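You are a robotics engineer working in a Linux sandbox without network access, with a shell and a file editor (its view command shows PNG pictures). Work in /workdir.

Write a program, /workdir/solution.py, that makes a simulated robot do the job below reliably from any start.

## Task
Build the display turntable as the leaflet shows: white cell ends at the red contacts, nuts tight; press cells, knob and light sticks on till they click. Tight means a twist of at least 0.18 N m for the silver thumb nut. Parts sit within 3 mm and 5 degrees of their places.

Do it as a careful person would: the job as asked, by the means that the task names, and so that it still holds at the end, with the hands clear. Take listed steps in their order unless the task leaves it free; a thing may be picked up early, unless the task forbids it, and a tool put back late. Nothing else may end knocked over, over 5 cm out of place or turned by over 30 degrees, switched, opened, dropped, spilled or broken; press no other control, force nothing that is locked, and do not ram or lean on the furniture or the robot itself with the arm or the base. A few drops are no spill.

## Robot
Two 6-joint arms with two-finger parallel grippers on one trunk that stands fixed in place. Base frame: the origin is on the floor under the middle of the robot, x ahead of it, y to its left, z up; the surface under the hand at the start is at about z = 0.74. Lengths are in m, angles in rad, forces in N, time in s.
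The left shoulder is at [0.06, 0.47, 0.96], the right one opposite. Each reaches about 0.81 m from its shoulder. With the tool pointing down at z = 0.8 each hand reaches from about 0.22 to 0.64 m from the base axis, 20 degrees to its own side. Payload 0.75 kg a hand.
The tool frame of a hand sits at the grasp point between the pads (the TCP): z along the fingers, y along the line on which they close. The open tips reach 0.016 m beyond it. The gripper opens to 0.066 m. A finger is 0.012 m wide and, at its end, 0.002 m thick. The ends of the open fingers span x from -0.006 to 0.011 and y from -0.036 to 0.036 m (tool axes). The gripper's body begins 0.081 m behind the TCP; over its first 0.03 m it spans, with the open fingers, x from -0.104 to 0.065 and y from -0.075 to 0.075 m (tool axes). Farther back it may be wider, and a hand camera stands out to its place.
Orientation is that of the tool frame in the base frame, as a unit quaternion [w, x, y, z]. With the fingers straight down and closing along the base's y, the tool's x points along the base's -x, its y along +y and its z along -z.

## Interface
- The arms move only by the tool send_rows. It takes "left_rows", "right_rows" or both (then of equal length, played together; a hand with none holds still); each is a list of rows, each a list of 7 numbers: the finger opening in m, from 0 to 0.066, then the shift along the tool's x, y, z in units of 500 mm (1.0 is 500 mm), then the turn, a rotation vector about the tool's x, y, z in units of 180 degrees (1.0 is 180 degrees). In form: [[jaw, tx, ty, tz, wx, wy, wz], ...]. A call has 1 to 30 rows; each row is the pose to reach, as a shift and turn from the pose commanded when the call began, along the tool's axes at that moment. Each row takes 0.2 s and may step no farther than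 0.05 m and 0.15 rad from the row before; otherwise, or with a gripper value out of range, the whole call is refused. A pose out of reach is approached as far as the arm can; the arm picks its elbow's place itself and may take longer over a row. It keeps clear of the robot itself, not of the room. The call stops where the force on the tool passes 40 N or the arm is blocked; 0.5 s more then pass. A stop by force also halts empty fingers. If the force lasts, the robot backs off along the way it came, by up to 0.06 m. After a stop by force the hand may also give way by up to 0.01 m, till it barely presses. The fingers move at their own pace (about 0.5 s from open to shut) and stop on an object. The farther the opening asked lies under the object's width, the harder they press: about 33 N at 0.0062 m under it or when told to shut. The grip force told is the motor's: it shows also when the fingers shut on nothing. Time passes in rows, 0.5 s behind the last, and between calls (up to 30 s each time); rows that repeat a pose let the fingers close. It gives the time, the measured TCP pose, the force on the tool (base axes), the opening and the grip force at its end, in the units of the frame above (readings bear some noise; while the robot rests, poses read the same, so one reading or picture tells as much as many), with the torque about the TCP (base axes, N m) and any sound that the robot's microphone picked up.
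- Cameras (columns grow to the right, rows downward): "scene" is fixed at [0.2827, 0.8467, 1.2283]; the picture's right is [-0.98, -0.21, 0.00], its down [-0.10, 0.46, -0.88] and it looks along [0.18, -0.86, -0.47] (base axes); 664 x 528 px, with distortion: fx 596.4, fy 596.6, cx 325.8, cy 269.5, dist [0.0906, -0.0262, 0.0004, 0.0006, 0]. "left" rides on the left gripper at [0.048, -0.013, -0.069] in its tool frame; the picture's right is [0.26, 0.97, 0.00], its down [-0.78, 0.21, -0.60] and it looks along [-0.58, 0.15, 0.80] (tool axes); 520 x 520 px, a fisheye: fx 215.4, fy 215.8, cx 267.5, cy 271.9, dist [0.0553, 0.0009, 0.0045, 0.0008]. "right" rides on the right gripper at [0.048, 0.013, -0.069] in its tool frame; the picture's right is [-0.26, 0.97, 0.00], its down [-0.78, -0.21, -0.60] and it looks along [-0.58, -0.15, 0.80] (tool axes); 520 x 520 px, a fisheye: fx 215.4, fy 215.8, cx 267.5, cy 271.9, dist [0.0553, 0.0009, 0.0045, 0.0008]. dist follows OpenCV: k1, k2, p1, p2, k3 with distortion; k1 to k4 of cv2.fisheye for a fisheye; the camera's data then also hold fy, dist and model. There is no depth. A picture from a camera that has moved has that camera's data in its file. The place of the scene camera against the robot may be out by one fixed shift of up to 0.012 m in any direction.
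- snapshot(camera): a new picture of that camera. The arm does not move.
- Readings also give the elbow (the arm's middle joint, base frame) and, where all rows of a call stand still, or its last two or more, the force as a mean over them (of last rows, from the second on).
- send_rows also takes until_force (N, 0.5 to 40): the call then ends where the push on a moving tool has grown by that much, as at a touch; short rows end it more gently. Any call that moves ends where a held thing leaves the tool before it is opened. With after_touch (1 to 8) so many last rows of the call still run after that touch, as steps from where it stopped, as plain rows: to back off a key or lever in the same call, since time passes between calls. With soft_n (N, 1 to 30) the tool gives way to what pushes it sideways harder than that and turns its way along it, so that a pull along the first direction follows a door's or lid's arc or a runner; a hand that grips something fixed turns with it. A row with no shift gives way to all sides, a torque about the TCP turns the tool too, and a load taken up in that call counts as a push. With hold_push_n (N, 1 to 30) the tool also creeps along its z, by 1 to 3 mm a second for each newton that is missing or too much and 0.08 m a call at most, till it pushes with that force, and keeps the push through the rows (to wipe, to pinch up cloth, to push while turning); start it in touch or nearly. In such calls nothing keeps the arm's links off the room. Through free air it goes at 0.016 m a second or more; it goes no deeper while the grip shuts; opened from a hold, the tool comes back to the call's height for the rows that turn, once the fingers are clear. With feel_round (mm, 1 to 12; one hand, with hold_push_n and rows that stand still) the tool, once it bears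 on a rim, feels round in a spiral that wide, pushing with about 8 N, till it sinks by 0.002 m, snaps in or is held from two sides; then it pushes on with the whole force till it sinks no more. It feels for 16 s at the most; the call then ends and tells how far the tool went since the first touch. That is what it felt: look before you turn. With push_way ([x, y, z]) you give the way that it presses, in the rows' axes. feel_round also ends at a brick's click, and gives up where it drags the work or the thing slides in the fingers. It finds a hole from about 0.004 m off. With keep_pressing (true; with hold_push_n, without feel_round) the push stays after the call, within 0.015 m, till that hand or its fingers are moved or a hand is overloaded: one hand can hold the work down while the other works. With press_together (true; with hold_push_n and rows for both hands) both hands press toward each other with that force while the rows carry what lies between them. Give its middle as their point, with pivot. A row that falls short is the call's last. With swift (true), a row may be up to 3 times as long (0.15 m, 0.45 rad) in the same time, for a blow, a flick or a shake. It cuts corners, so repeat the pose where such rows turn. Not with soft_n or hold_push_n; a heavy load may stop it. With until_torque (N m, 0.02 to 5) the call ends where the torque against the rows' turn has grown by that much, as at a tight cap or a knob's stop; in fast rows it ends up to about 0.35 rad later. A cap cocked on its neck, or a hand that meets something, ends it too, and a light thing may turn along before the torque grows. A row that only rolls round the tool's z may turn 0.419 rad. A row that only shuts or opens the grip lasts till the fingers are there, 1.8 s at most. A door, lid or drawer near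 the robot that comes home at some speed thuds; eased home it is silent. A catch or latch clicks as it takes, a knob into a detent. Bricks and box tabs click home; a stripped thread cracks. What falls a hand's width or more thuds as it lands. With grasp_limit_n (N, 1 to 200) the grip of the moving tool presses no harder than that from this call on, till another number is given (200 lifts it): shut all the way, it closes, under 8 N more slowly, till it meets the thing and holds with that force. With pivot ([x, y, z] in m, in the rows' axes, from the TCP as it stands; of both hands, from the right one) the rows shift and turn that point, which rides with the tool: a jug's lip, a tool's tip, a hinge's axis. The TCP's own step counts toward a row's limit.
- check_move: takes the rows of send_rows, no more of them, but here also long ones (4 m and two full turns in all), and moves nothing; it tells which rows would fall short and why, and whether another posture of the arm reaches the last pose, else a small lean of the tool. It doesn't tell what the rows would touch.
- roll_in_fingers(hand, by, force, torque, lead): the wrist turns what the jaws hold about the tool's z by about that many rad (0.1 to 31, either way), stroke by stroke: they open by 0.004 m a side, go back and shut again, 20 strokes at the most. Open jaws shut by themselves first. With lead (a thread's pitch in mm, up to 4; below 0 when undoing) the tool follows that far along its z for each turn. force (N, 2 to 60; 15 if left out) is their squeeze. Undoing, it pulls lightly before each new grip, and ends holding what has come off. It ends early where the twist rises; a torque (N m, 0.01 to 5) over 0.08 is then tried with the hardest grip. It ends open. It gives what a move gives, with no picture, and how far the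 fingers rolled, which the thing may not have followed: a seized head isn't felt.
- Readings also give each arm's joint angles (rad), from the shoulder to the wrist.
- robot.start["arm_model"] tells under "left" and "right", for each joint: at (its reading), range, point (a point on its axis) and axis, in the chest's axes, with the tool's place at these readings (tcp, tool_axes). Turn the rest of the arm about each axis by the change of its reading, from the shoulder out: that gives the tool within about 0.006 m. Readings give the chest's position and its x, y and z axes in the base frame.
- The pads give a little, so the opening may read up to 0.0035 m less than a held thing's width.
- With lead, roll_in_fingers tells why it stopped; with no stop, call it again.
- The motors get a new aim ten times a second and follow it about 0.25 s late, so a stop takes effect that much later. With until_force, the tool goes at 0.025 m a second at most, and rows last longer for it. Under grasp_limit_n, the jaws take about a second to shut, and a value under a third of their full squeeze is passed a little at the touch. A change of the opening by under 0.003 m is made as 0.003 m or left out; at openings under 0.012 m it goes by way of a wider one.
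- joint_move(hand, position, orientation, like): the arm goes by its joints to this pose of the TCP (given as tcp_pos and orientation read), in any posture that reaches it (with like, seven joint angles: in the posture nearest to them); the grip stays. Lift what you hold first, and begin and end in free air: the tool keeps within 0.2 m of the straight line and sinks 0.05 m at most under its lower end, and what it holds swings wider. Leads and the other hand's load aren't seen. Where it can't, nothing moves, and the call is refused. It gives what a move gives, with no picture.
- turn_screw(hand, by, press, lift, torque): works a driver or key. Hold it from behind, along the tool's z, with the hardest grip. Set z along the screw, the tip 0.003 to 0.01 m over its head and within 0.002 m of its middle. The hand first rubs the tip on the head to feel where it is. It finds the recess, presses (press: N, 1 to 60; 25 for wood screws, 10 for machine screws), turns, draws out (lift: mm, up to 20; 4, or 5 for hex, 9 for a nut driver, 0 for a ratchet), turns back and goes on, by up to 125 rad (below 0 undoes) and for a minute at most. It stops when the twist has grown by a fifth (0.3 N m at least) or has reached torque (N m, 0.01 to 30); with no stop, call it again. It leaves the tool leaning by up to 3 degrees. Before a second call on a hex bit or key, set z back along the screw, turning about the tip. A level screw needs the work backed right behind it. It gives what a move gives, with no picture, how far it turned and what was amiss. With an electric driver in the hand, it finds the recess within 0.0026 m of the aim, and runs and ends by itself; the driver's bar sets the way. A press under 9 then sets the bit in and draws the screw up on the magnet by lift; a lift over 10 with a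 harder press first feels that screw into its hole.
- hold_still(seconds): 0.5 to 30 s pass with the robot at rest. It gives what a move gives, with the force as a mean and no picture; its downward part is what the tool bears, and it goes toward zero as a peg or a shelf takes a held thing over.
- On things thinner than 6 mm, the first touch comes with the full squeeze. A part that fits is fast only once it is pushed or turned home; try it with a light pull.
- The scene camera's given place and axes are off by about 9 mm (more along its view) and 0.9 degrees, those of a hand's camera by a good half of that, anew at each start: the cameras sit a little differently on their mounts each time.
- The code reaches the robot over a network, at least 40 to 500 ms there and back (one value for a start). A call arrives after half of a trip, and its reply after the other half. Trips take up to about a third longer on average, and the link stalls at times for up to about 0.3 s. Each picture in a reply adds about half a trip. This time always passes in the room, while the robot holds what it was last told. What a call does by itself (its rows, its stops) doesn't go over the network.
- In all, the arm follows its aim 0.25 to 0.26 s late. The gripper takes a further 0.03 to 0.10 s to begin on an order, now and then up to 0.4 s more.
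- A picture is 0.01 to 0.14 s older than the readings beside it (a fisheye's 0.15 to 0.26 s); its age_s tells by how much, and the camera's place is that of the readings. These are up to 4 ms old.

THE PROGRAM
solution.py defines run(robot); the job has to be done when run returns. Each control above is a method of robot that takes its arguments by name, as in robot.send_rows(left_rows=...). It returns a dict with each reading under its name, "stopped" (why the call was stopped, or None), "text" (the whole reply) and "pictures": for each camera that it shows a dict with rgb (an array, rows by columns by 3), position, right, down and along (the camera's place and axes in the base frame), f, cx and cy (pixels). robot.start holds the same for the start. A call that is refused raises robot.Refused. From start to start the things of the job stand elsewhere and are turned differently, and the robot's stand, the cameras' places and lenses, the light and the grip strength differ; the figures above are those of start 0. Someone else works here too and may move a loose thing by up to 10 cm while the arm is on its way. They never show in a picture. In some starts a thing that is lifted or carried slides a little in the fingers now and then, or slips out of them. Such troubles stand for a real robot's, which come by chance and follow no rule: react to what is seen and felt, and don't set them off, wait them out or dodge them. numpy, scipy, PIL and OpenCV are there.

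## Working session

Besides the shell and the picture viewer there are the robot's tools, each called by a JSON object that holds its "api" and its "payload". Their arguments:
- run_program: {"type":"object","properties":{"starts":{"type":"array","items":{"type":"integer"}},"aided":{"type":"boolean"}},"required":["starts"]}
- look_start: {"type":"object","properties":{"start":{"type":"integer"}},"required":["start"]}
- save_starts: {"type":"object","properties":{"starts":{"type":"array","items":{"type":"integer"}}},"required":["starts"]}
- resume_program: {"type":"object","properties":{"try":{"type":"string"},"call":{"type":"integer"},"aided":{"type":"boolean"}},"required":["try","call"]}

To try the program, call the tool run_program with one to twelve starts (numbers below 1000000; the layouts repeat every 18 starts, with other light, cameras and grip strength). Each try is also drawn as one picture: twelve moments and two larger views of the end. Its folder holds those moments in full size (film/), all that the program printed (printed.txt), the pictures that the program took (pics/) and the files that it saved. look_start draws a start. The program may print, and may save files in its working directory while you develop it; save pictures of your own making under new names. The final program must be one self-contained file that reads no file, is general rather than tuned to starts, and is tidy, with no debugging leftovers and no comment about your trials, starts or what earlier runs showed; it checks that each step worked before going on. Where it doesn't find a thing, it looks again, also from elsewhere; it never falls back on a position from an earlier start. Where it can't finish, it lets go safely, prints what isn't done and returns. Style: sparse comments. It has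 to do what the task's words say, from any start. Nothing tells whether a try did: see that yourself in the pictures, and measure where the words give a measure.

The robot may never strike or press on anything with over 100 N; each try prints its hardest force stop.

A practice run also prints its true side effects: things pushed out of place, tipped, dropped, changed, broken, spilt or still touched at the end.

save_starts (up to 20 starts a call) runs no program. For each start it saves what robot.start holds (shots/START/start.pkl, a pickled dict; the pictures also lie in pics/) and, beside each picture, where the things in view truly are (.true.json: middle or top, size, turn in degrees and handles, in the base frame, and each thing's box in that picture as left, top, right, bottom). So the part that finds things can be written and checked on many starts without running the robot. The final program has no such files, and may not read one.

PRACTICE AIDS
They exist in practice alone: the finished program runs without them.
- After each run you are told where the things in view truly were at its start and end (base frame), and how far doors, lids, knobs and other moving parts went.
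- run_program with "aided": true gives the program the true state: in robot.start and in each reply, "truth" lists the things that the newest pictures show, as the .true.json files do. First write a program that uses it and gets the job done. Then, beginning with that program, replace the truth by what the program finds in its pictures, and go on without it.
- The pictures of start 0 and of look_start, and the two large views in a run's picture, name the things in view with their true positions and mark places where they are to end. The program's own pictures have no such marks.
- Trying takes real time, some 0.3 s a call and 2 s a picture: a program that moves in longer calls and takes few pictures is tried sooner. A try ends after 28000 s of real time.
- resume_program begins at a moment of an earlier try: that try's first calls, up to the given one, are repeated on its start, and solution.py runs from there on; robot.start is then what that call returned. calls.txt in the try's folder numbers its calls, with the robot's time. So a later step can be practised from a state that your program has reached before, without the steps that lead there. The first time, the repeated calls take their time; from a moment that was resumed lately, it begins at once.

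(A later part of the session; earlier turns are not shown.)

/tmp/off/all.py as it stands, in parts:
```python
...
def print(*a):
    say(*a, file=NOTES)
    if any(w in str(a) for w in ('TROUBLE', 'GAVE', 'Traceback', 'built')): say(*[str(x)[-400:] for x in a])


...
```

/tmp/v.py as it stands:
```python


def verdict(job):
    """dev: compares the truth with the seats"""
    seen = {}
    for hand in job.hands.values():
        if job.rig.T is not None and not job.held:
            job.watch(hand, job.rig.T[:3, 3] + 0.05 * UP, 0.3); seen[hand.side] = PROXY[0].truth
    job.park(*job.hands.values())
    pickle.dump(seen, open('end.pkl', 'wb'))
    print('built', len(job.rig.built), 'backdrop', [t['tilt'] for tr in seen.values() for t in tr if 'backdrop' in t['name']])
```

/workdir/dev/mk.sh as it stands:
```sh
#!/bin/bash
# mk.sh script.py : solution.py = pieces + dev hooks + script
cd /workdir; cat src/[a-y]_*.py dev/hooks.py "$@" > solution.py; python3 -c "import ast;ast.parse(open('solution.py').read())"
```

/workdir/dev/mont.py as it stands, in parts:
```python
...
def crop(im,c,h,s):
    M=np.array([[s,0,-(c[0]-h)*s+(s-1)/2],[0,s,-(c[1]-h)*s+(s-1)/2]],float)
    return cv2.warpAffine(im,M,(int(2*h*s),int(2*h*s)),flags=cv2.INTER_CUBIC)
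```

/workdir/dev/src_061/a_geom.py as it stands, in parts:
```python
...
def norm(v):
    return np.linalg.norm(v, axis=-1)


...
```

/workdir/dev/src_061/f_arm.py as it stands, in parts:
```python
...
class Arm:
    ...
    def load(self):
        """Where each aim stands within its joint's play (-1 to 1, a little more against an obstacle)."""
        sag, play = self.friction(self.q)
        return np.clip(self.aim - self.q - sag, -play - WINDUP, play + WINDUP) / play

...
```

```bash
cd /workdir && python3 - <<'EOF'
from PIL import Image, ImageDraw
import glob,json,re,numpy as np
deck={100:(.546,.369),101:(.455,.215),102:(.518,.315),103:(.455,.215),104:(.477,.414),105:(.555,.315),106:(.455,.265),107:(.505,.315),108:(.516,.316),109:(.555,.365),110:(.457,.315),111:(.452,.367)}
plat={100:(.623,-.277),101:(.567,-.488),102:(.617,-.316),103:(.614,-.419),104:(.547,-.215),105:(.701,-.355),106:(.576,-.416),107:(.62,-.351),108:(.562,-.329),109:(.669,-.299),110:(.591,-.35),111:(.54,-.242)}
A,B=Image.new('RGB',(1600,1050)),Image.new('RGB',(1600,1050))
for i,s in enumerate(range(100,112)):
    fs=sorted(glob.glob(f'/workdir/runs/061_start{s}/pics/*.png'),key=lambda f:int(re.findall(r'(\d+)_',f.split('/')[-1])[0]))
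    J=[json.load(open(f[:-4]+'.json')) for f in fs]; P=np.array([j['position'] for j in J])
    k=next(k for k in range(24,len(fs)) if 'left' in fs[k] and np.linalg.norm(P[k,:2]-deck[s])<0.09 and P[k,2]<0.93)
    im=Image.open(fs[k-1]).crop((130,60,390,288)).resize((400,350),Image.LANCZOS); ImageDraw.Draw(im).text((4,4),f'{s} {fs[k-1].split("/")[-1]}',fill='yellow'); A.paste(im,(i%4*400,i//4*350))
    k=max(k for k in range(len(fs)) if 'right' in fs[k] and np.linalg.norm(P[k,:2]-plat[s])<0.13)
    im=Image.open(fs[k-1]).crop((30,10,490,412)).resize((400,350),Image.LANCZOS); ImageDraw.Draw(im).text((4,4),f'{s} {fs[k-1].split("/")[-1]}',fill='yellow'); B.paste(im,(i%4*400,i//4*350))
A.save('/tmp/under_deck.png'); B.save('/tmp/under_platter.png')
EOF
```

```text
(no output)
```

View /tmp/under_deck.png

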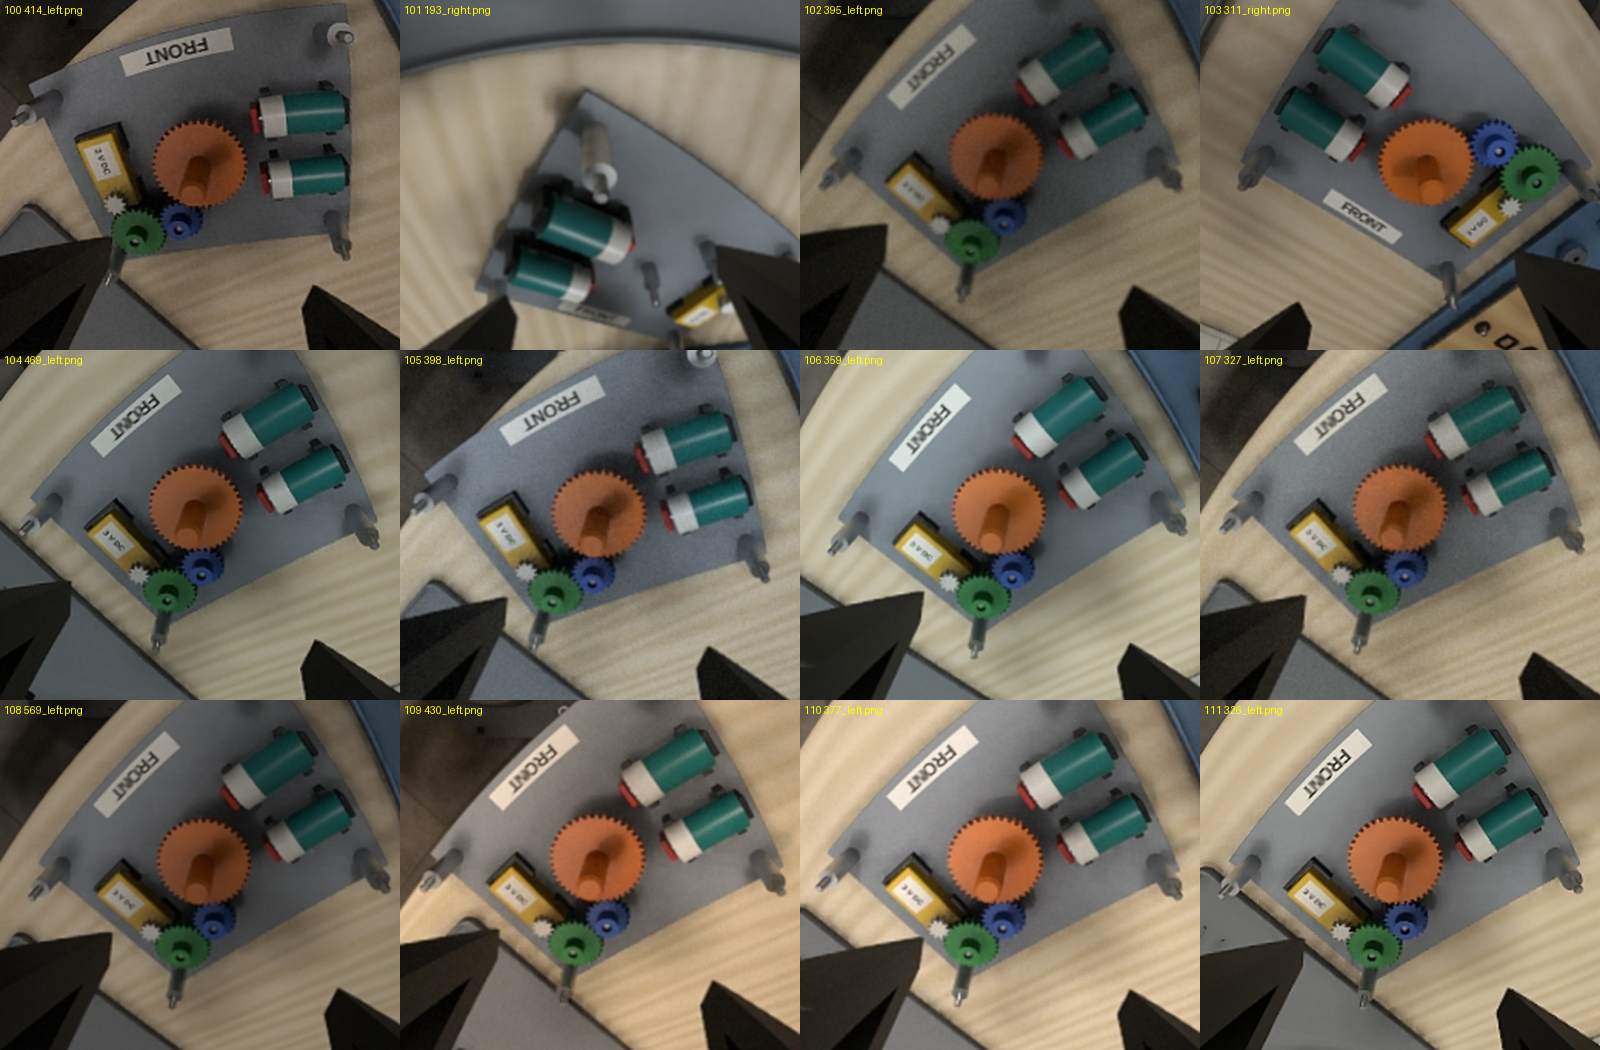

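View /tmp/under_platter.png

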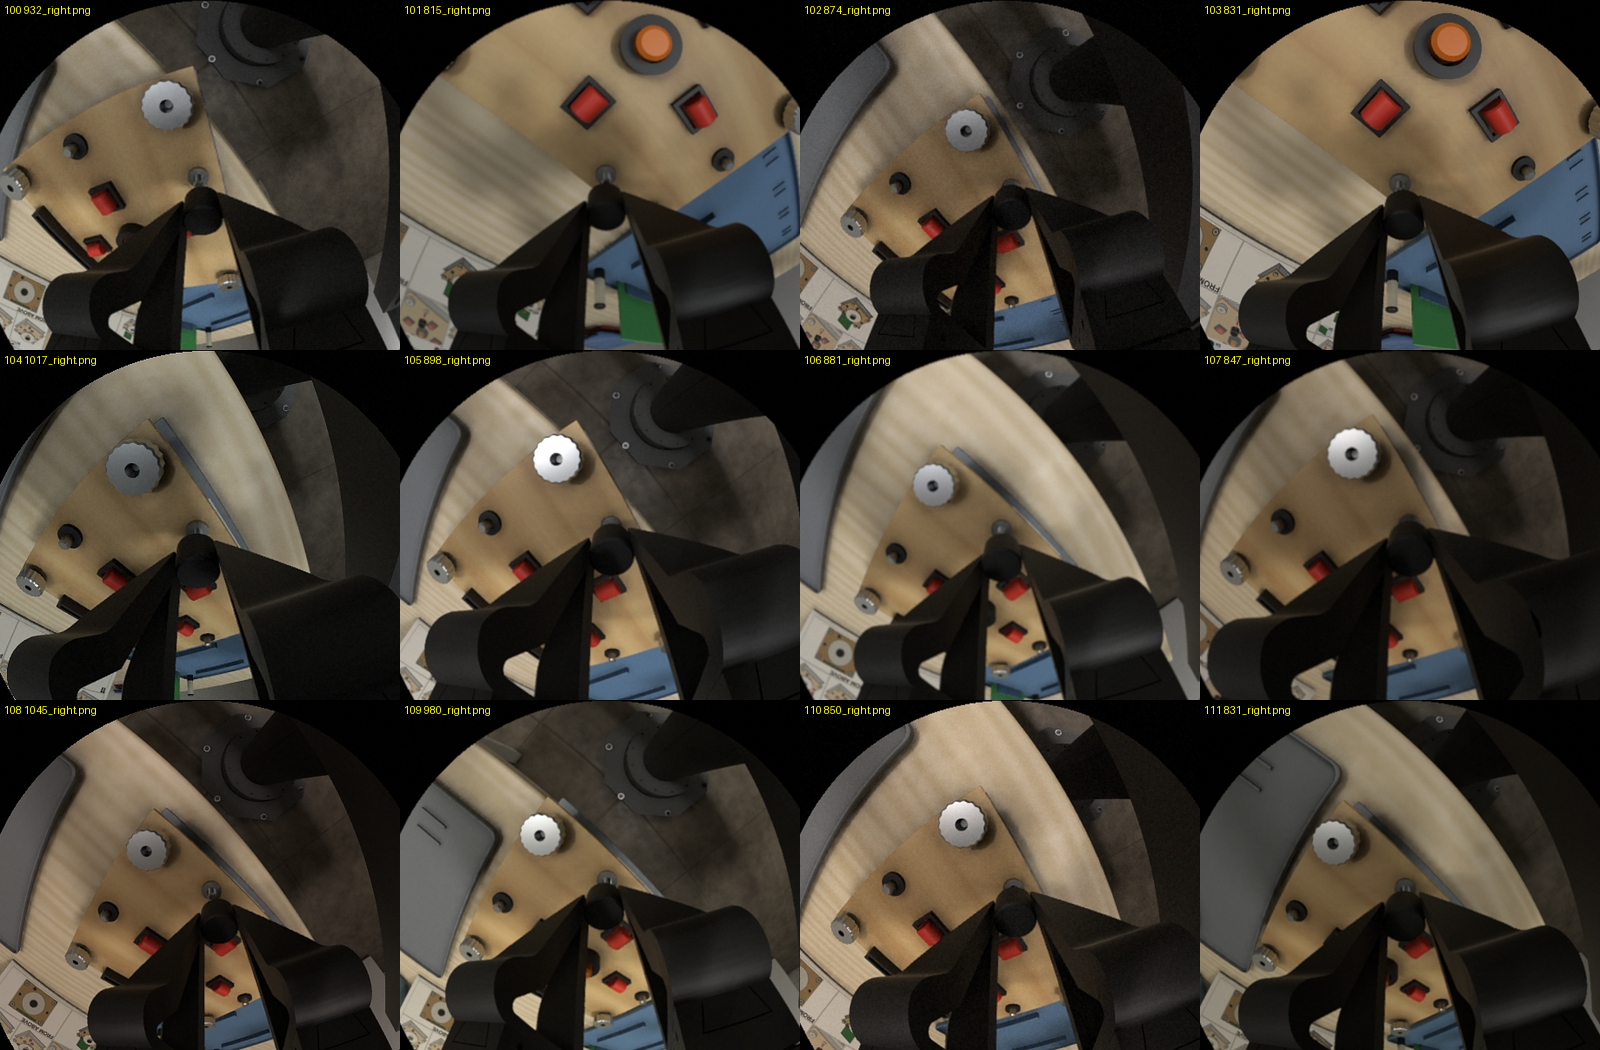

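```bash
cd /workdir && python3 - <<'EOF'
from PIL import Image, ImageDraw
import glob,json,re,numpy as np
plat={100:(.623,-.277),101:(.567,-.488),102:(.617,-.316),103:(.614,-.419),104:(.547,-.215),105:(.701,-.355),106:(.576,-.416),107:(.62,-.351),108:(.562,-.329),109:(.669,-.299),110:(.591,-.35),111:(.54,-.242)}
B=Image.new('RGB',(1600,1280))
for i,s in enumerate(range(100,112)):
    fs=sorted(glob.glob(f'/workdir/runs/061_start{s}/pics/*.png'),key=lambda f:int(re.findall(r'(\d+)_',f.split('/')[-1])[0]))
    P=np.array([json.load(open(f[:-4]+'.json'))['position'] for f in fs])
    k=max(k for k in range(len(fs)) if 'right' in fs[k] and np.linalg.norm(P[k,:2]-plat[s])<0.13)
    k=max(j for j in range(k) if 'left' in fs[j])
    im=Image.open(fs[k]).crop((10,0,510,400)).resize((400,320),Image.LANCZOS); ImageDraw.Draw(im).text((4,4),f'{s} {fs[k].split("/")[-1]}',fill='yellow'); B.paste(im,(i%4*400,i//4*320))
    if s==101:
        k=[k for k in range(24,len(fs)) if 'left' in fs[k] and np.linalg.norm(P[k,:2]-(.455,.215))<0.09 and P[k,2]<0.93 and int(re.findall(r'(\d+)_',fs[k].split('/')[-1])[0])>280][0]
        im=Image.open(fs[k-1]).crop((130,60,390,268)).resize((400,320),Image.LANCZOS); ImageDraw.Draw(im).text((4,4),f'{s} {fs[k-1].split("/")[-1]}',fill='yellow'); B.paste(im,(0,960))
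B.save('/tmp/wheels.png')
EOF
grep -c "" runs/061_start1*/printed.txt | tr '\n' ' '
```

```text
runs/061_start100/printed.txt:1 runs/061_start101/printed.txt:1 runs/061_start102/printed.txt:1 runs/061_start103/printed.txt:1 runs/061_start104/printed.txt:1 runs/061_start105/printed.txt:1 runs/061_start106/printed.txt:1 runs/061_start107/printed.txt:1 runs/061_start108/printed.txt:1 runs/061_start109/printed.txt:1 runs/061_start110/printed.txt:1 runs/061_start111/printed.txt:1 
```

View /tmp/wheels.png

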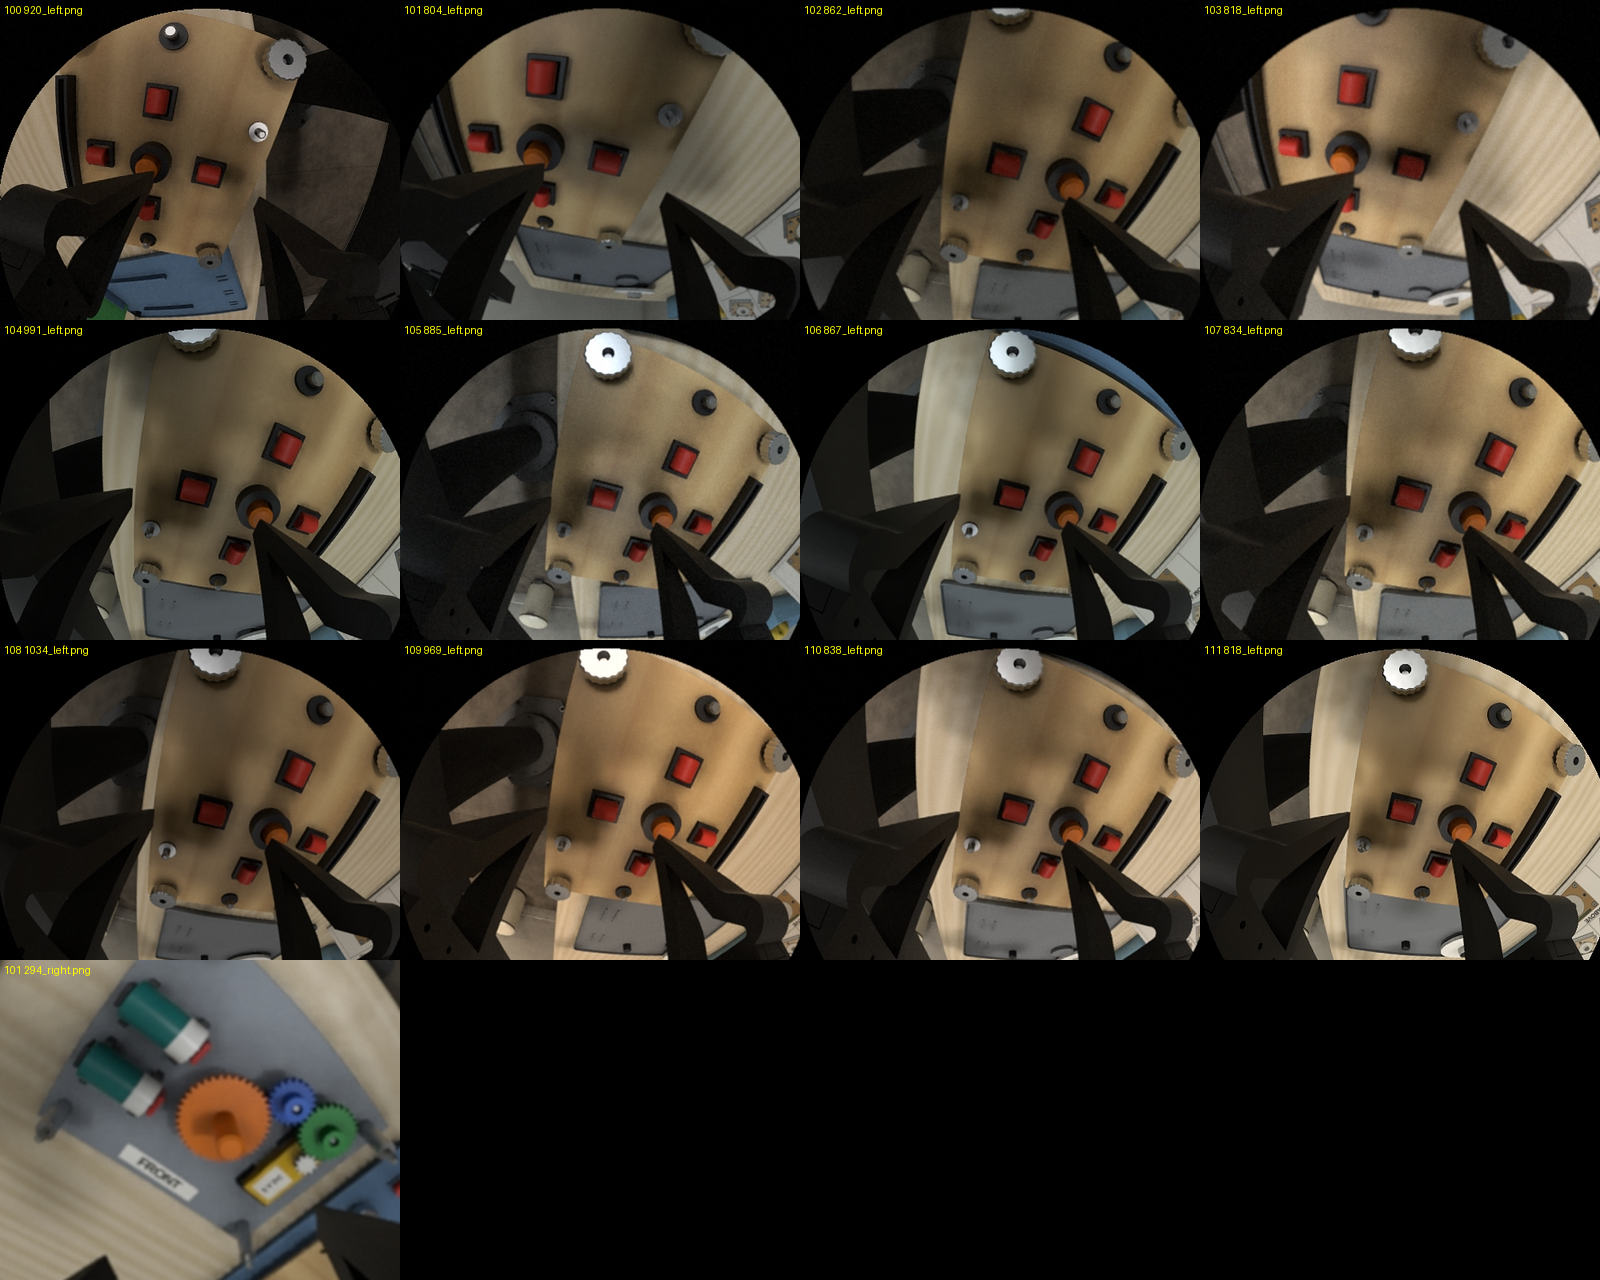

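```bash
cd /workdir && for s in $(seq 100 111); do echo "$s: $(grep joint_move runs/061_start$s/calls.txt | awk '$1>2{printf "#%s@%ss ", $1, $2}') $(awk 'NF>4' runs/061_start$s/calls.txt | head -3)"; done; python3 -c "
import json;j=json.load(open('/workdir/runs/061_start108/pics/569_left.json'));print(list(j))"
```

```text
100: #1034@1706.9s #1059@1741.8s #1085@1777.3s  
101:  
102:  
103:  
104: #98@187.4s #100@190.0s #155@265.7s #157@268.3s #800@1202.8s  
105: #973@1573.9s  
106:  
107:  
108: #94@192.6s #448@677.0s  
109: #238@381.0s #240@383.6s  
110: #1010@1682.2s  
111:  
['position', 'right', 'down', 'along', 'f', 'cx', 'cy', 'fy', 'dist', 'model', 'age_s']
```

```bash
cd /workdir && python3 - <<'EOF'
from PIL import Image, ImageDraw
import glob,re
ev=[(104,800),(108,94),(108,448),(100,1034),(109,238)]
W=Image.new('RGB',(6*270,len(ev)*250))
for r,(s,c) in enumerate(ev):
    fs=sorted(glob.glob(f'runs/061_start{s}/pics/*.png'),key=lambda f:int(re.findall(r'(\d+)_',f.split('/')[-1])[0]))
    calls=[l.split() for l in open(f'runs/061_start{s}/calls.txt')]
    snaps=[int(l[0]) for l in calls if l[3]=='snapshot']
    fs=fs[len(fs)-len(snaps):]
    k=sum(n<c for n in snaps)
    print(s,c,len(fs),len(snaps),snaps[k-2:k+6])
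    for j in range(6):
        im=Image.open(fs[k-2+j]).crop((40,30,480,437)).resize((270,250),Image.LANCZOS); ImageDraw.Draw(im).text((4,4),f'{s} call {snaps[k-2+j]}',fill='yellow'); W.paste(im,(j*270,r*250))
W.save('/tmp/events.png')
EOF
```

```text
104 800 105 105 [714, 727, 804, 807, 819, 837, 840, 844]
108 94 126 126 [80, 84, 98, 101, 104, 107, 120, 123]
108 448 126 126 [441, 444, 453, 457, 460, 463, 466, 483]
100 1034 101 101 [1020, 1030, 1038, 1055, 1063, 1081, 1089, 1107]
109 238 99 99 [217, 223, 245, 248, 251, 254, 258, 270]
```

View /tmp/events.png

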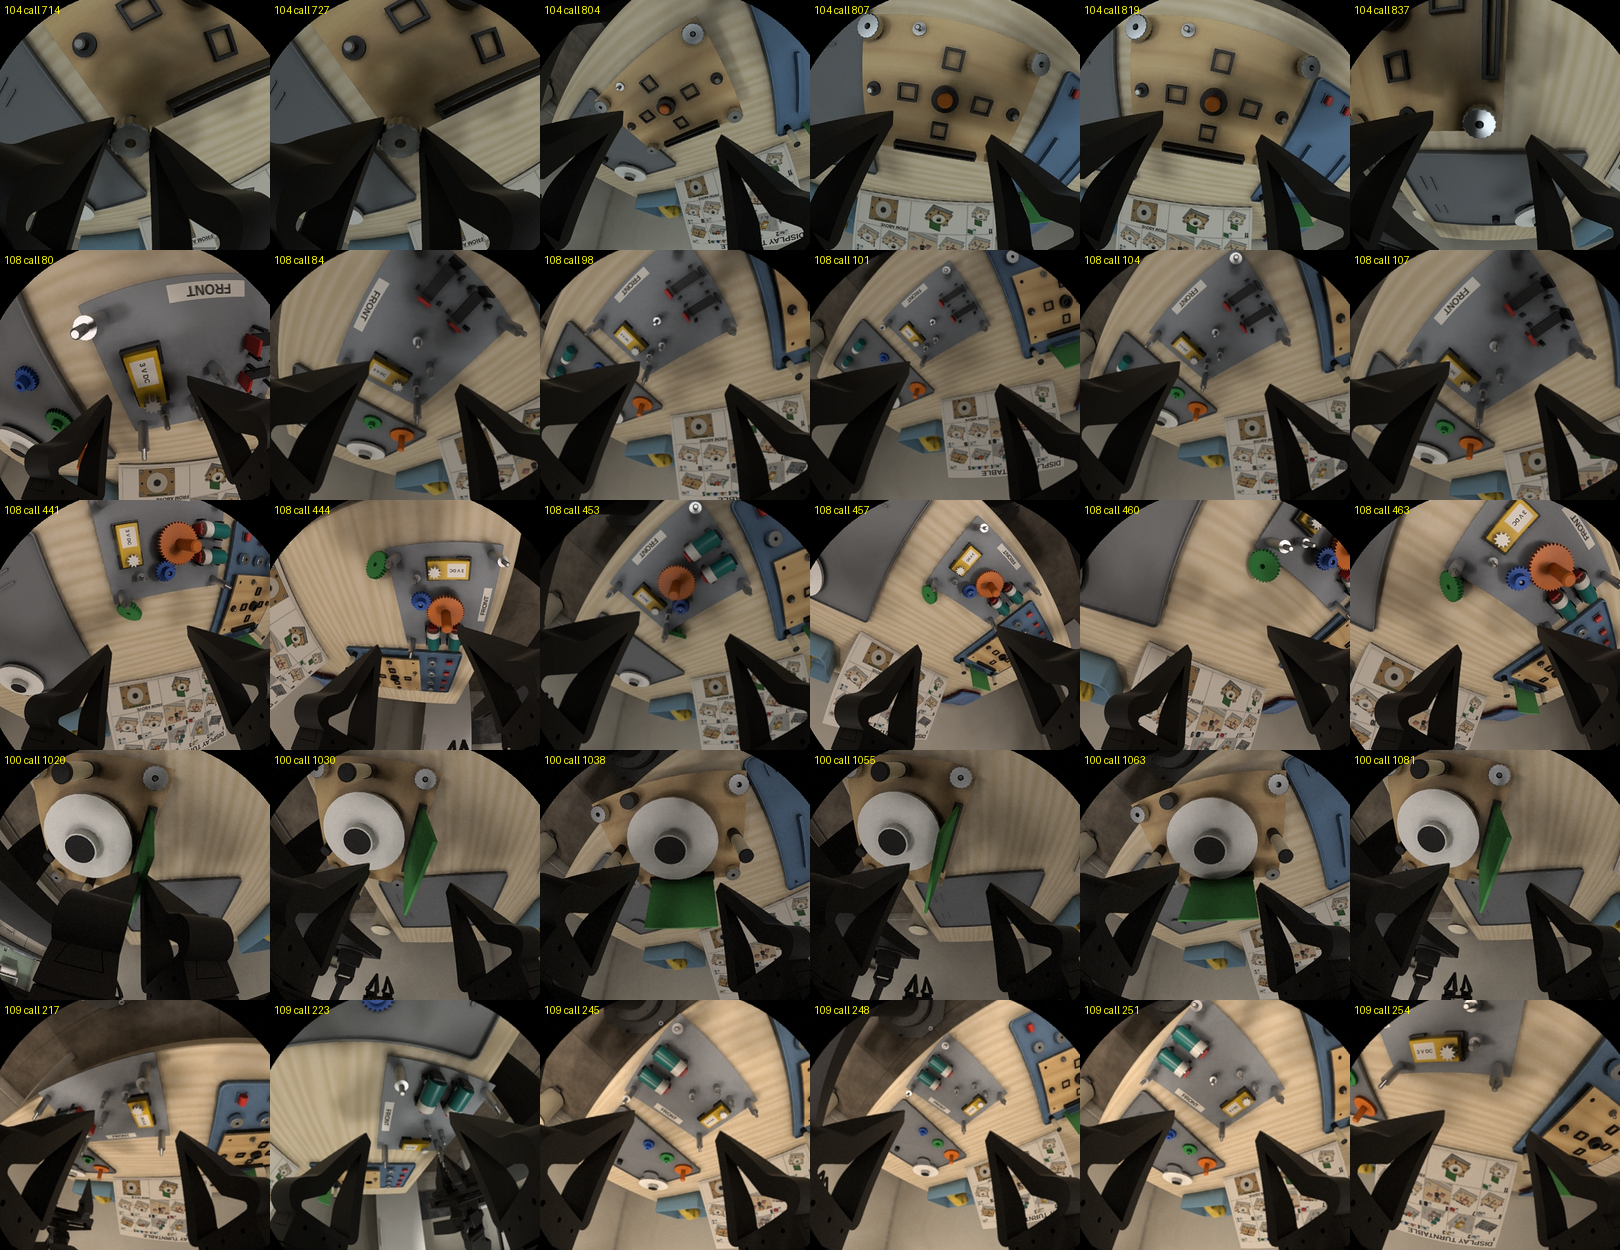

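```bash
cd /workdir && diff -r src dev/src_061 && cat /tmp/v.py dev/x16.py > /tmp/x16.py && dev/mk.sh /tmp/x16.py
```

```text
(no output)
```

{"api": "run_program", "payload": {"starts": [96,98,87,93], "aided": true}}

```text
start 96: the program ran to its end; ended at 2018 s after 1276 calls; force stops 0; side effects: none; picture: runs/062_start96/film.png
truly, at the start (base frame, m): turntable base middle [0.489, 0.081, 0.77], turned -160.0 degrees; gear motor middle [0.437, -0.19, 0.757], turned -83.0 degrees; green gear middle [0.525, -0.115, 0.754], turned -91.0 degrees; blue gear middle [0.45, -0.114, 0.754], turned -91.0 degrees; orange gear middle [0.608, -0.116, 0.768], turned -91.0 degrees; plywood deck middle [0.505, 0.365, 0.763], turned -90.0 degrees; red wheel middle [0.34, 0.455, 0.751], turned -90.0 degrees; red wheel middle [0.34, 0.395, 0.751], turned -90.0 degrees; red wheel middle [0.34, 0.335, 0.751], turned -90.0 degrees; red wheel middle [0.34, 0.275, 0.751], turned -90.0 degrees; round platter middle [0.662, -0.268, 0.763], turned 34.0 degrees; green backdrop middle [0.623, 0.365, 0.794], turned -90.0 degrees; round cell middle [0.369, -0.146, 0.757], turned -91.0 degrees; round cell middle [0.368, -0.246, 0.757], turned -91.0 degrees; silver thumb nut middle [0.385, 0.455, 0.752], turned -90.0 degrees; silver thumb nut middle [0.385, 0.395, 0.752], turned -90.0 degrees
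truly, at the end (base frame, m): turntable base middle [0.369, 0.061, 0.77], turned -102.0 degrees; gear motor middle [0.351, -0.004, 0.759], turned -12.0 degrees; plywood deck middle [0.369, 0.061, 0.794], turned -102.0 degrees; round platter middle [0.37, 0.062, 0.817], turned 78.0 degrees; green backdrop middle [0.444, 0.045, 0.841], turned -102.0 degrees; silver thumb nut middle [0.284, -0.013, 0.799], turned -161.0 degrees; silver thumb nut middle [0.321, 0.163, 0.799], turned -160.0 degrees; silver thumb nut middle [0.454, 0.135, 0.799], turned -155.0 degrees; silver thumb nut middle [0.417, -0.041, 0.799], turned -172.0 degrees; speed knob middle [0.292, 0.037, 0.803], turned 168.0 degrees; light stick middle [0.388, 0.147, 0.825], turned -57.0 degrees; light stick middle [0.351, -0.026, 0.825], turned 168.0 degrees; deck tray middle [0.474, 0.365, 0.753], turned -90.0 degrees; gear tray middle [0.489, -0.197, 0.747], turned -91.0 degrees
353@583 TROUBLE the base has moved 
369@615 TROUBLE the right hand cannot reach [ 0.47 -0.01  0.81] 
1237@1956 TROUBLE the backdrop is not home yet 
built 20 backdrop [2, 2]

start 98: the program ran to its end; ended at 1667 s after 971 calls; force stops 0; side effects: none; picture: runs/062_start98/film.png
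truly, at the start (base frame, m): turntable base middle [0.474, -0.008, 0.77], turned -168.0 degrees; gear motor middle [0.435, -0.3, 0.757], turned 0.0 degrees; green gear middle [0.51, -0.222, 0.754], turned -90.0 degrees; blue gear middle [0.435, -0.222, 0.754], turned -90.0 degrees; orange gear middle [0.593, -0.222, 0.768], turned -90.0 degrees; plywood deck middle [0.502, 0.267, 0.763], turned -87.0 degrees; red wheel middle [0.332, 0.349, 0.751], turned -87.0 degrees; red wheel middle [0.335, 0.289, 0.751], turned -87.0 degrees; red wheel middle [0.338, 0.229, 0.751], turned -87.0 degrees; red wheel middle [0.341, 0.169, 0.751], turned -87.0 degrees; round platter middle [0.597, -0.356, 0.767], turned 126.0 degrees; green backdrop middle [0.62, 0.273, 0.794], turned -87.0 degrees; round cell middle [0.354, -0.255, 0.757], turned -90.0 degrees; round cell middle [0.354, -0.355, 0.757], turned -90.0 degrees; silver thumb nut middle [0.377, 0.351, 0.752], turned -87.0 degrees; silver thumb nut middle [0.38, 0.291, 0.752], turned -87.0 degrees
truly, at the end (base frame, m): turntable base middle [0.399, -0.007, 0.77], turned -88.0 degrees; plywood deck middle [0.398, -0.006, 0.794], turned -88.0 degrees; round platter middle [0.399, -0.007, 0.817], turned 166.0 degrees; green backdrop middle [0.474, -0.004, 0.841], turned -89.0 degrees; silver thumb nut middle [0.328, 0.08, 0.799], turned -156.0 degrees; silver thumb nut middle [0.464, 0.085, 0.799], turned -139.0 degrees; silver thumb nut middle [0.333, -0.099, 0.799], turned -102.0 degrees; silver thumb nut middle [0.469, -0.095, 0.799], turned -93.0 degrees; speed knob middle [0.329, -0.049, 0.803], turned -151.0 degrees; light stick middle [0.395, 0.081, 0.825], turned -58.0 degrees; light stick middle [0.401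, -0.094, 0.825], turned -174.0 degrees; gear tray middle [0.475, -0.305, 0.747], turned -90.0 degrees; deck tray middle [0.471, 0.266, 0.753], turned -87.0 degrees
564@994 TROUBLE the base has moved 
built 20 backdrop [2, 2]

start 87: the program ran to its end; ended at 2064 s after 1199 calls; force stops 0; side effects: none; picture: runs/062_start87/film.png
truly, at the start (base frame, m): turntable base middle [0.567, 0.026, 0.77], turned 31.0 degrees; gear motor middle [0.485, -0.25, 0.757], turned 0.0 degrees; green gear middle [0.56, -0.172, 0.754], turned -90.0 degrees; blue gear middle [0.485, -0.172, 0.754], turned -90.0 degrees; orange gear middle [0.643, -0.172, 0.768], turned -90.0 degrees; plywood deck middle [0.555, 0.315, 0.763], turned -90.0 degrees; red wheel middle [0.39, 0.405, 0.751], turned -90.0 degrees; red wheel middle [0.39, 0.345, 0.751], turned -90.0 degrees; red wheel middle [0.39, 0.285, 0.751], turned -90.0 degrees; red wheel middle [0.39, 0.225, 0.751], turned -90.0 degrees; round platter middle [0.701, -0.355, 0.763], turned -168.0 degrees; green backdrop middle [0.673, 0.315, 0.794], turned -90.0 degrees; round cell middle [0.404, -0.205, 0.757], turned -90.0 degrees; round cell middle [0.404, -0.305, 0.757], turned -90.0 degrees; silver thumb nut middle [0.435, 0.405, 0.752], turned -90.0 degrees; silver thumb nut middle [0.435, 0.345, 0.752], turned -90.0 degrees
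truly, at the end (base frame, m): turntable base middle [0.453, 0.0, 0.77], turned -96.0 degrees; plywood deck middle [0.454, 0.0, 0.794], turned -96.0 degrees; red wheel middle [0.458, 0.044, 0.798], turned -6.0 degrees; round platter middle [0.456, 0.001, 0.817], turned -138.0 degrees; green backdrop middle [0.673, 0.315, 0.794], turned -90.0 degrees; round cell middle [0.438, 0.07, 0.763], turned -97.0 degrees; round cell middle [0.482, 0.065, 0.763], turned -96.0 degrees; silver thumb nut middle [0.53, 0.083, 0.799], turned -145.0 degrees; silver thumb nut middle [0.395, 0.096, 0.799], turned -162.0 degrees; silver thumb nut middle [0.376, -0.083, 0.799], turned -163.0 degrees; silver thumb nut middle [0.512, -0.097, 0.799], turned -176.0 degrees; speed knob middle [0.381, -0.032, 0.803], turned -62.0 degrees; light stick middle [0.668, 0.415, 0.775], turned -90.0 degrees; light stick middle [0.667, 0.216, 0.775], turned -89.0 degrees; deck tray middle [0.525, 0.315, 0.753], turned -90.0 degrees; gear tray middle [0.525, -0.255, 0.747], turned -90.0 degrees
724@1257 TROUBLE the base has moved 
1034@1793 TROUBLE the base has moved 
1052@1824 TROUBLE the base is nowhere to be seen 
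1072@1856 TROUBLE the base is nowhere to be seen 
1092@1887 TROUBLE the base is nowhere to be seen 
1125@1943 TROUBLE the base is nowhere to be seen 
1145@1973 TROUBLE the base is nowhere to be seen 
1165@2003 TROUBLE the base is nowhere to be seen 
1185@2033 TROUBLE the base is nowhere to be seen 
GAVE UP stick the base is nowhere to be seen
built 17 backdrop [0, 0]

start 93: the program ran to its end; ended at 1569 s after 1028 calls; force stops 0; side effects: none; picture: runs/062_start93/film.png
truly, at the start (base frame, m): turntable base middle [0.398, 0.08, 0.77], turned -39.0 degrees; gear motor middle [0.417, -0.203, 0.757], turned 98.0 degrees; green gear middle [0.461, -0.117, 0.754], turned -89.0 degrees; blue gear middle [0.386, -0.118, 0.754], turned -89.0 degrees; orange gear middle [0.544, -0.115, 0.768], turned -89.0 degrees; plywood deck middle [0.452, 0.368, 0.763], turned -89.0 degrees; red wheel middle [0.285, 0.454, 0.751], turned -89.0 degrees; red wheel middle [0.287, 0.394, 0.751], turned -89.0 degrees; red wheel middle [0.288, 0.334, 0.751], turned -89.0 degrees; red wheel middle [0.289, 0.274, 0.751], turned -89.0 degrees; round platter middle [0.54, -0.242, 0.767], turned -101.0 degrees; green backdrop middle [0.57, 0.37, 0.794], turned -89.0 degrees; round cell middle [0.305, -0.152, 0.757], turned -89.0 degrees; round cell middle [0.307, -0.252, 0.757], turned -89.0 degrees; silver thumb nut middle [0.33, 0.455, 0.752], turned -89.0 degrees; silver thumb nut middle [0.332, 0.395, 0.752], turned -89.0 degrees
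truly, at the end (base frame, m): turntable base middle [0.367, 0.109, 0.77], turned -79.0 degrees; plywood deck middle [0.367, 0.109, 0.794], turned -79.0 degrees; round platter middle [0.368, 0.108, 0.817], turned -75.0 degrees; green backdrop middle [0.44, 0.122, 0.841], turned -79.0 degrees; round cell middle [0.333, 0.171, 0.763], turned -80.0 degrees; round cell middle [0.376, 0.18, 0.763], turned -79.0 degrees; silver thumb nut middle [0.283, 0.184, 0.799], turned -152.0 degrees; silver thumb nut middle [0.417, 0.21, 0.799], turned -124.0 degrees; silver thumb nut middle [0.318, 0.007, 0.799], turned -153.0 degrees; silver thumb nut middle [0.451, 0.033, 0.799], turned -142.0 degrees; speed knob middle [0.306, 0.056, 0.803], turned -102.0 degrees; light stick middle [0.35, 0.195, 0.825], turned -64.0 degrees; light stick middle [0.384, 0.022, 0.825], turned 161.0 degrees; deck tray middle [0.422, 0.367, 0.753], turned -89.0 degrees; gear tray middle [0.427, -0.2, 0.747], turned -89.0 degrees
326@515 TROUBLE the base has moved 
342@545 TROUBLE the right hand cannot reach [ 0.46 -0.    0.81] 
built 20 backdrop [0, 0]
```

```bash
cd /workdir && cp dev/final_061.py solution.py && md5sum solution.py && for d in runs/062_*; do echo "--- $d"; grep -E "####|stance|TROUBLE|GAVE|built" $d/notes.txt | cut -c1-110 | tail -12; done
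```

```text
4b23f3a924cd13a7a1b73a6357f968e5  solution.py
--- runs/062_start87
1019@1761 #### pushed before 17 [56.2 -21.5 0.4]
1020@1766 #### untold
1034@1793 TROUBLE the base has moved 
1052@1824 TROUBLE the base is nowhere to be seen 
1072@1856 TROUBLE the base is nowhere to be seen 
1092@1887 TROUBLE the base is nowhere to be seen 
1125@1943 TROUBLE the base is nowhere to be seen 
1145@1973 TROUBLE the base is nowhere to be seen 
1165@2003 TROUBLE the base is nowhere to be seen 
1185@2033 TROUBLE the base is nowhere to be seen 
GAVE UP stick the base is nowhere to be seen
built 17 backdrop [0, 0]
--- runs/062_start93
64@133 stance [0.37 0.0656] -82 0 2.88
122@222 stance [0.382 0.0377] 1.6 0.262 15.2
176@299 stance [0.381 0.0361] 0.697 0 0
218@364 stance [0.362 0.0581] -92.3 1.06 14.2
310@489 #### pushed before 5 [54.4 -0.9 0.1]
311@493 #### untold
326@515 TROUBLE the base has moved 
342@545 TROUBLE the right hand cannot reach [ 0.46 -0.    0.81] 
359@571 stance [0.359 0.0554] -90.4 0.658 15
613@950 #### pushed before 9 [77.9 -8.5 0.3]
614@955 stance [0.365 0.109] -85.4 3.75 35
built 20 backdrop [0, 0]
--- runs/062_start96
183@322 stance [0.362 0.0584] 92.4 2.82e-05 0
209@364 stance [0.359 0.0558] -90.6 0.993 6.24
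335@553 #### pushed before 5 [70.9 0.6 0.3]
336@557 #### untold
353@583 TROUBLE the base has moved 
369@615 TROUBLE the right hand cannot reach [ 0.47 -0.01  0.81] 
387@644 stance [0.361 0.0582] -92.2 0.694 25.2
764@1202 #### pushed before 9 [69.1 0.2 0.3]
765@1206 #### untold
874@1393 stance [0.362 0.0588] -92.6 0.678 34
1237@1956 TROUBLE the backdrop is not home yet 
built 20 backdrop [2, 2]
--- runs/062_start98
58@141 stance [0.392 -0.0551] -169 0 0.0206
79@176 stance [0.381 -0.0734] 179 0.0215 15.6
126@246 stance [0.381 -0.072] -179 0.0456 0.6
152@286 stance [0.36 0.00881] -88.7 2.15 28.5
549@966 #### pushed before 10 [79.8 10.4 -0.6]
550@971 #### untold
564@994 TROUBLE the base has moved 
584@1023 stance [0.363 0.00571] -86.5 2.2 20.2
923@1580 #### pushed before 19 [34.0 -13.7 -1.0]
924@1585 #### untold
built 20 backdrop [2, 2]
```

```bash
cd /workdir && sed -n '/^def spot/,/^def table_edge/p' src/g_spot.py | head -60; cat dev/lv.py | head -30; sed -n '/^def run/,$p' dev/hooks.py | head -20
```

```text
def spot(view, body, rests, grounds, centre, reach, known=()):
    """Likely poses of a body within reach of centre, best first, each with its likeness.

    rests are its possible poses over the origin, grounds the colours that it may lie on."""
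    camera, corners = view.hand.camera(view.q), apply(rests[0], body.corners())
    eye, free = camera[:3, 3], open_pixels(view, known, corners[:, 2].min() + 2.5 * MM)
    z, rise, radius = corners[:, 2].mean(), np.ptp(corners[:, 2]) / 2, norm(corners[:, :2]).max()
    step = max(radius / 16, rise / 12, 1.2 * MM)
    blur = max(0.4 * step * view.lens.f[0] / norm(np.r_[centre[:2], z] - eye), 0.5)
    picture = tones(cv2.GaussianBlur(view.rgb, (0, 0), blur) * (0.75 / np.percentile(view.rgb, 92)))
    tiles = int(reach * rise / (2.2 * step * (eye[2] - z))) + 1
    half, found = int(reach / tiles / step) + 1, []
    for i, j in np.ndindex(tiles, tiles):
        middle = np.r_[centre[:2] + (2 * np.array([i, j]) + 1 - tiles) * reach / tiles, 0]
        slant = norm((middle - eye)[:2]) / (eye[2] - z)
        size = int((radius + rise * min(slant, 2)) / step) + 4
        uv = view.lens.project(apply(inv(camera), lattice(middle, half + size, step, z)))
        seen = sample(free, uv)
        if slant > 2 or seen.mean() < 0.1:
            continue
        shape, scores = [fft.next_fast_len(len(uv), True)] * 2, []
        image, rays = spectra(sample(picture, uv), seen, shape), unit(lattice(middle, size, step, z) - eye)
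        for rest in rests:
            T = pose(middle) @ rest
            depth, colour = body.cast(apply(inv(T), eye), rays.reshape(-1, 3) @ T[:3, :3])
            inside = (depth < 9).reshape(rays.shape[:2])
            window = cv2.dilate(inside.astype(np.uint8), cv2.getStructuringElement(cv2.MORPH_ELLIPSE, (9, 9)))
            patterns = [cv2.GaussianBlur(np.where(inside[..., None], colour.reshape(rays.shape), ground), (0, 0), 0.7) for ground in grounds]
            scores.append(np.max([likeness(image, tones(pattern), window, shape, 2 * half + 1) for pattern in patterns], 0))
        best, which = np.max(scores, 0), np.argmax(scores, 0)
        for a, b in np.argwhere((best > 0.25) & (best >= cv2.dilate(best, np.ones((7, 7))))):
            found.append((best[a, b], pose(middle + np.array([a - half, b - half, 0]) * step) @ rests[which[a, b]]))
    return distinct(found, radius)


def evidence(view, body, T, others):
    """How much better the picture is explained with the body at T than without it (1 at best)."""
    back = inv(view.hand.camera(view.q))
    corners = view.lens.project(apply(back @ T, body.corners()))
    step = max(np.ptp(corners, axis=0).max() / 44, 1)
    uv = np.stack(np.meshgrid(*map(np.arange, corners.min(0) - 5 * step, corners.max(0) + 5 * step, (step, step))), -1)
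    rays = view.lens.rays(uv).reshape(-1, 3)
    behind, without = view.colours(rays, staged(view, others))
    depth, colour = view.colours(rays, [(body, back @ T)])
    inside, clear = (depth < behind).reshape(uv.shape[:2]), view.clear(rays).reshape(uv.shape[:2])
    if (inside & clear).sum() < 20:
        return 0.0
    window = clear & (cv2.dilate(inside.astype(np.uint8), np.ones((7, 7))) > 0)
    seen = sample(cv2.GaussianBlur(view.rgb, (0, 0), 0.7 * step), uv) * (0.75 / np.percentile(view.rgb, 92))
    models = np.where(inside.reshape(-1, 1), colour, without), without
    present, absent = [(tones(seen) - tones(cv2.GaussianBlur(model.reshape(seen.shape), (0, 0), 1.0)))[window].var(0).sum() for model in models]
    return 1 - (present + 0.002) / (absent + 0.002)


def distinct(found, spacing):
    kept = []
    for score, T in sorted(found, key=lambda item: -item[0]):
        if all(norm((T - other)[:2, 3]) > spacing for _, other in kept):
            kept.append((score, T))
    return kept
"""lv.py run call [call...] : overlays of the fits logged for these snapshot calls -> dev/m1.png"""
from env import *
import sys
def load(run):
    return pickle.load(open(glob.glob(f'/workdir/runs/{run}*/log.pkl')[0],'rb'))
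def getview(v):
    pic=dict(v['pic']); pic['rgb']=cv2.imdecode(pic['rgb'],1)
    return View(pic,finger_blockers(v['mount'],v['w']))
def show(run,calls,h=170,s=1.6,cols=3,out='/workdir/dev/m1.png',c=(267,272),bare=False):
    LOG,V=load(run); ims=[];labs=[]
    for k in calls:
        k=max(x for x in V if x<=k); v=V[k]; view=getview(v); items=[]; lab=f'{k}'
        last={}
        for l in LOG:
            if l['call']==k: last[(l['name'],tuple((l['T'][:2,3]*40).round()))]=l
        for l in last.values():
            back=inv(v['cam'])
            oth=[(TABLE,back@TABLE_TOP)]+[(globals()[n],back@at) for n,at in l['others'] if n!='?']
            if l['name']!='?': items.append((view.edges(globals()[l['name']],l['seen'],oth),l['seen'])); lab+=f" {l['name'][:5]} {l['score']:.2f}"
        ims.append(overlay(view,[] if bare else items,c,h,s)); labs.append(lab)
    mont(ims,out,min(cols,len(ims)),labs)
if __name__=='__main__':
    a=[x for x in sys.argv[2:] if '=' not in x]; kw={x.split('=')[0]:eval(x.split('=')[1]) for x in sys.argv[2:] if '=' in x}
    show(sys.argv[1],[int(x) for x in a],**kw)
def run(robot):
    PROXY[0] = Proxy(robot)
    try:
        main(robot)
    except Exception:
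        print('Traceback', traceback.format_exc()[-900:])
    pickle.dump((LOG, VIEWS), open('log.pkl', 'wb')); pickle.dump(MOVES, open('moves.pkl', 'wb'))


def take(job, i):
    kind, at = STEPS[i]; part = PARTS[kind]; hand = job.hands[part.side]
    at = job.fetch(kind, at)
    return hand, part, at


MOVES = []
_play = play


def play(plans, **k):
```

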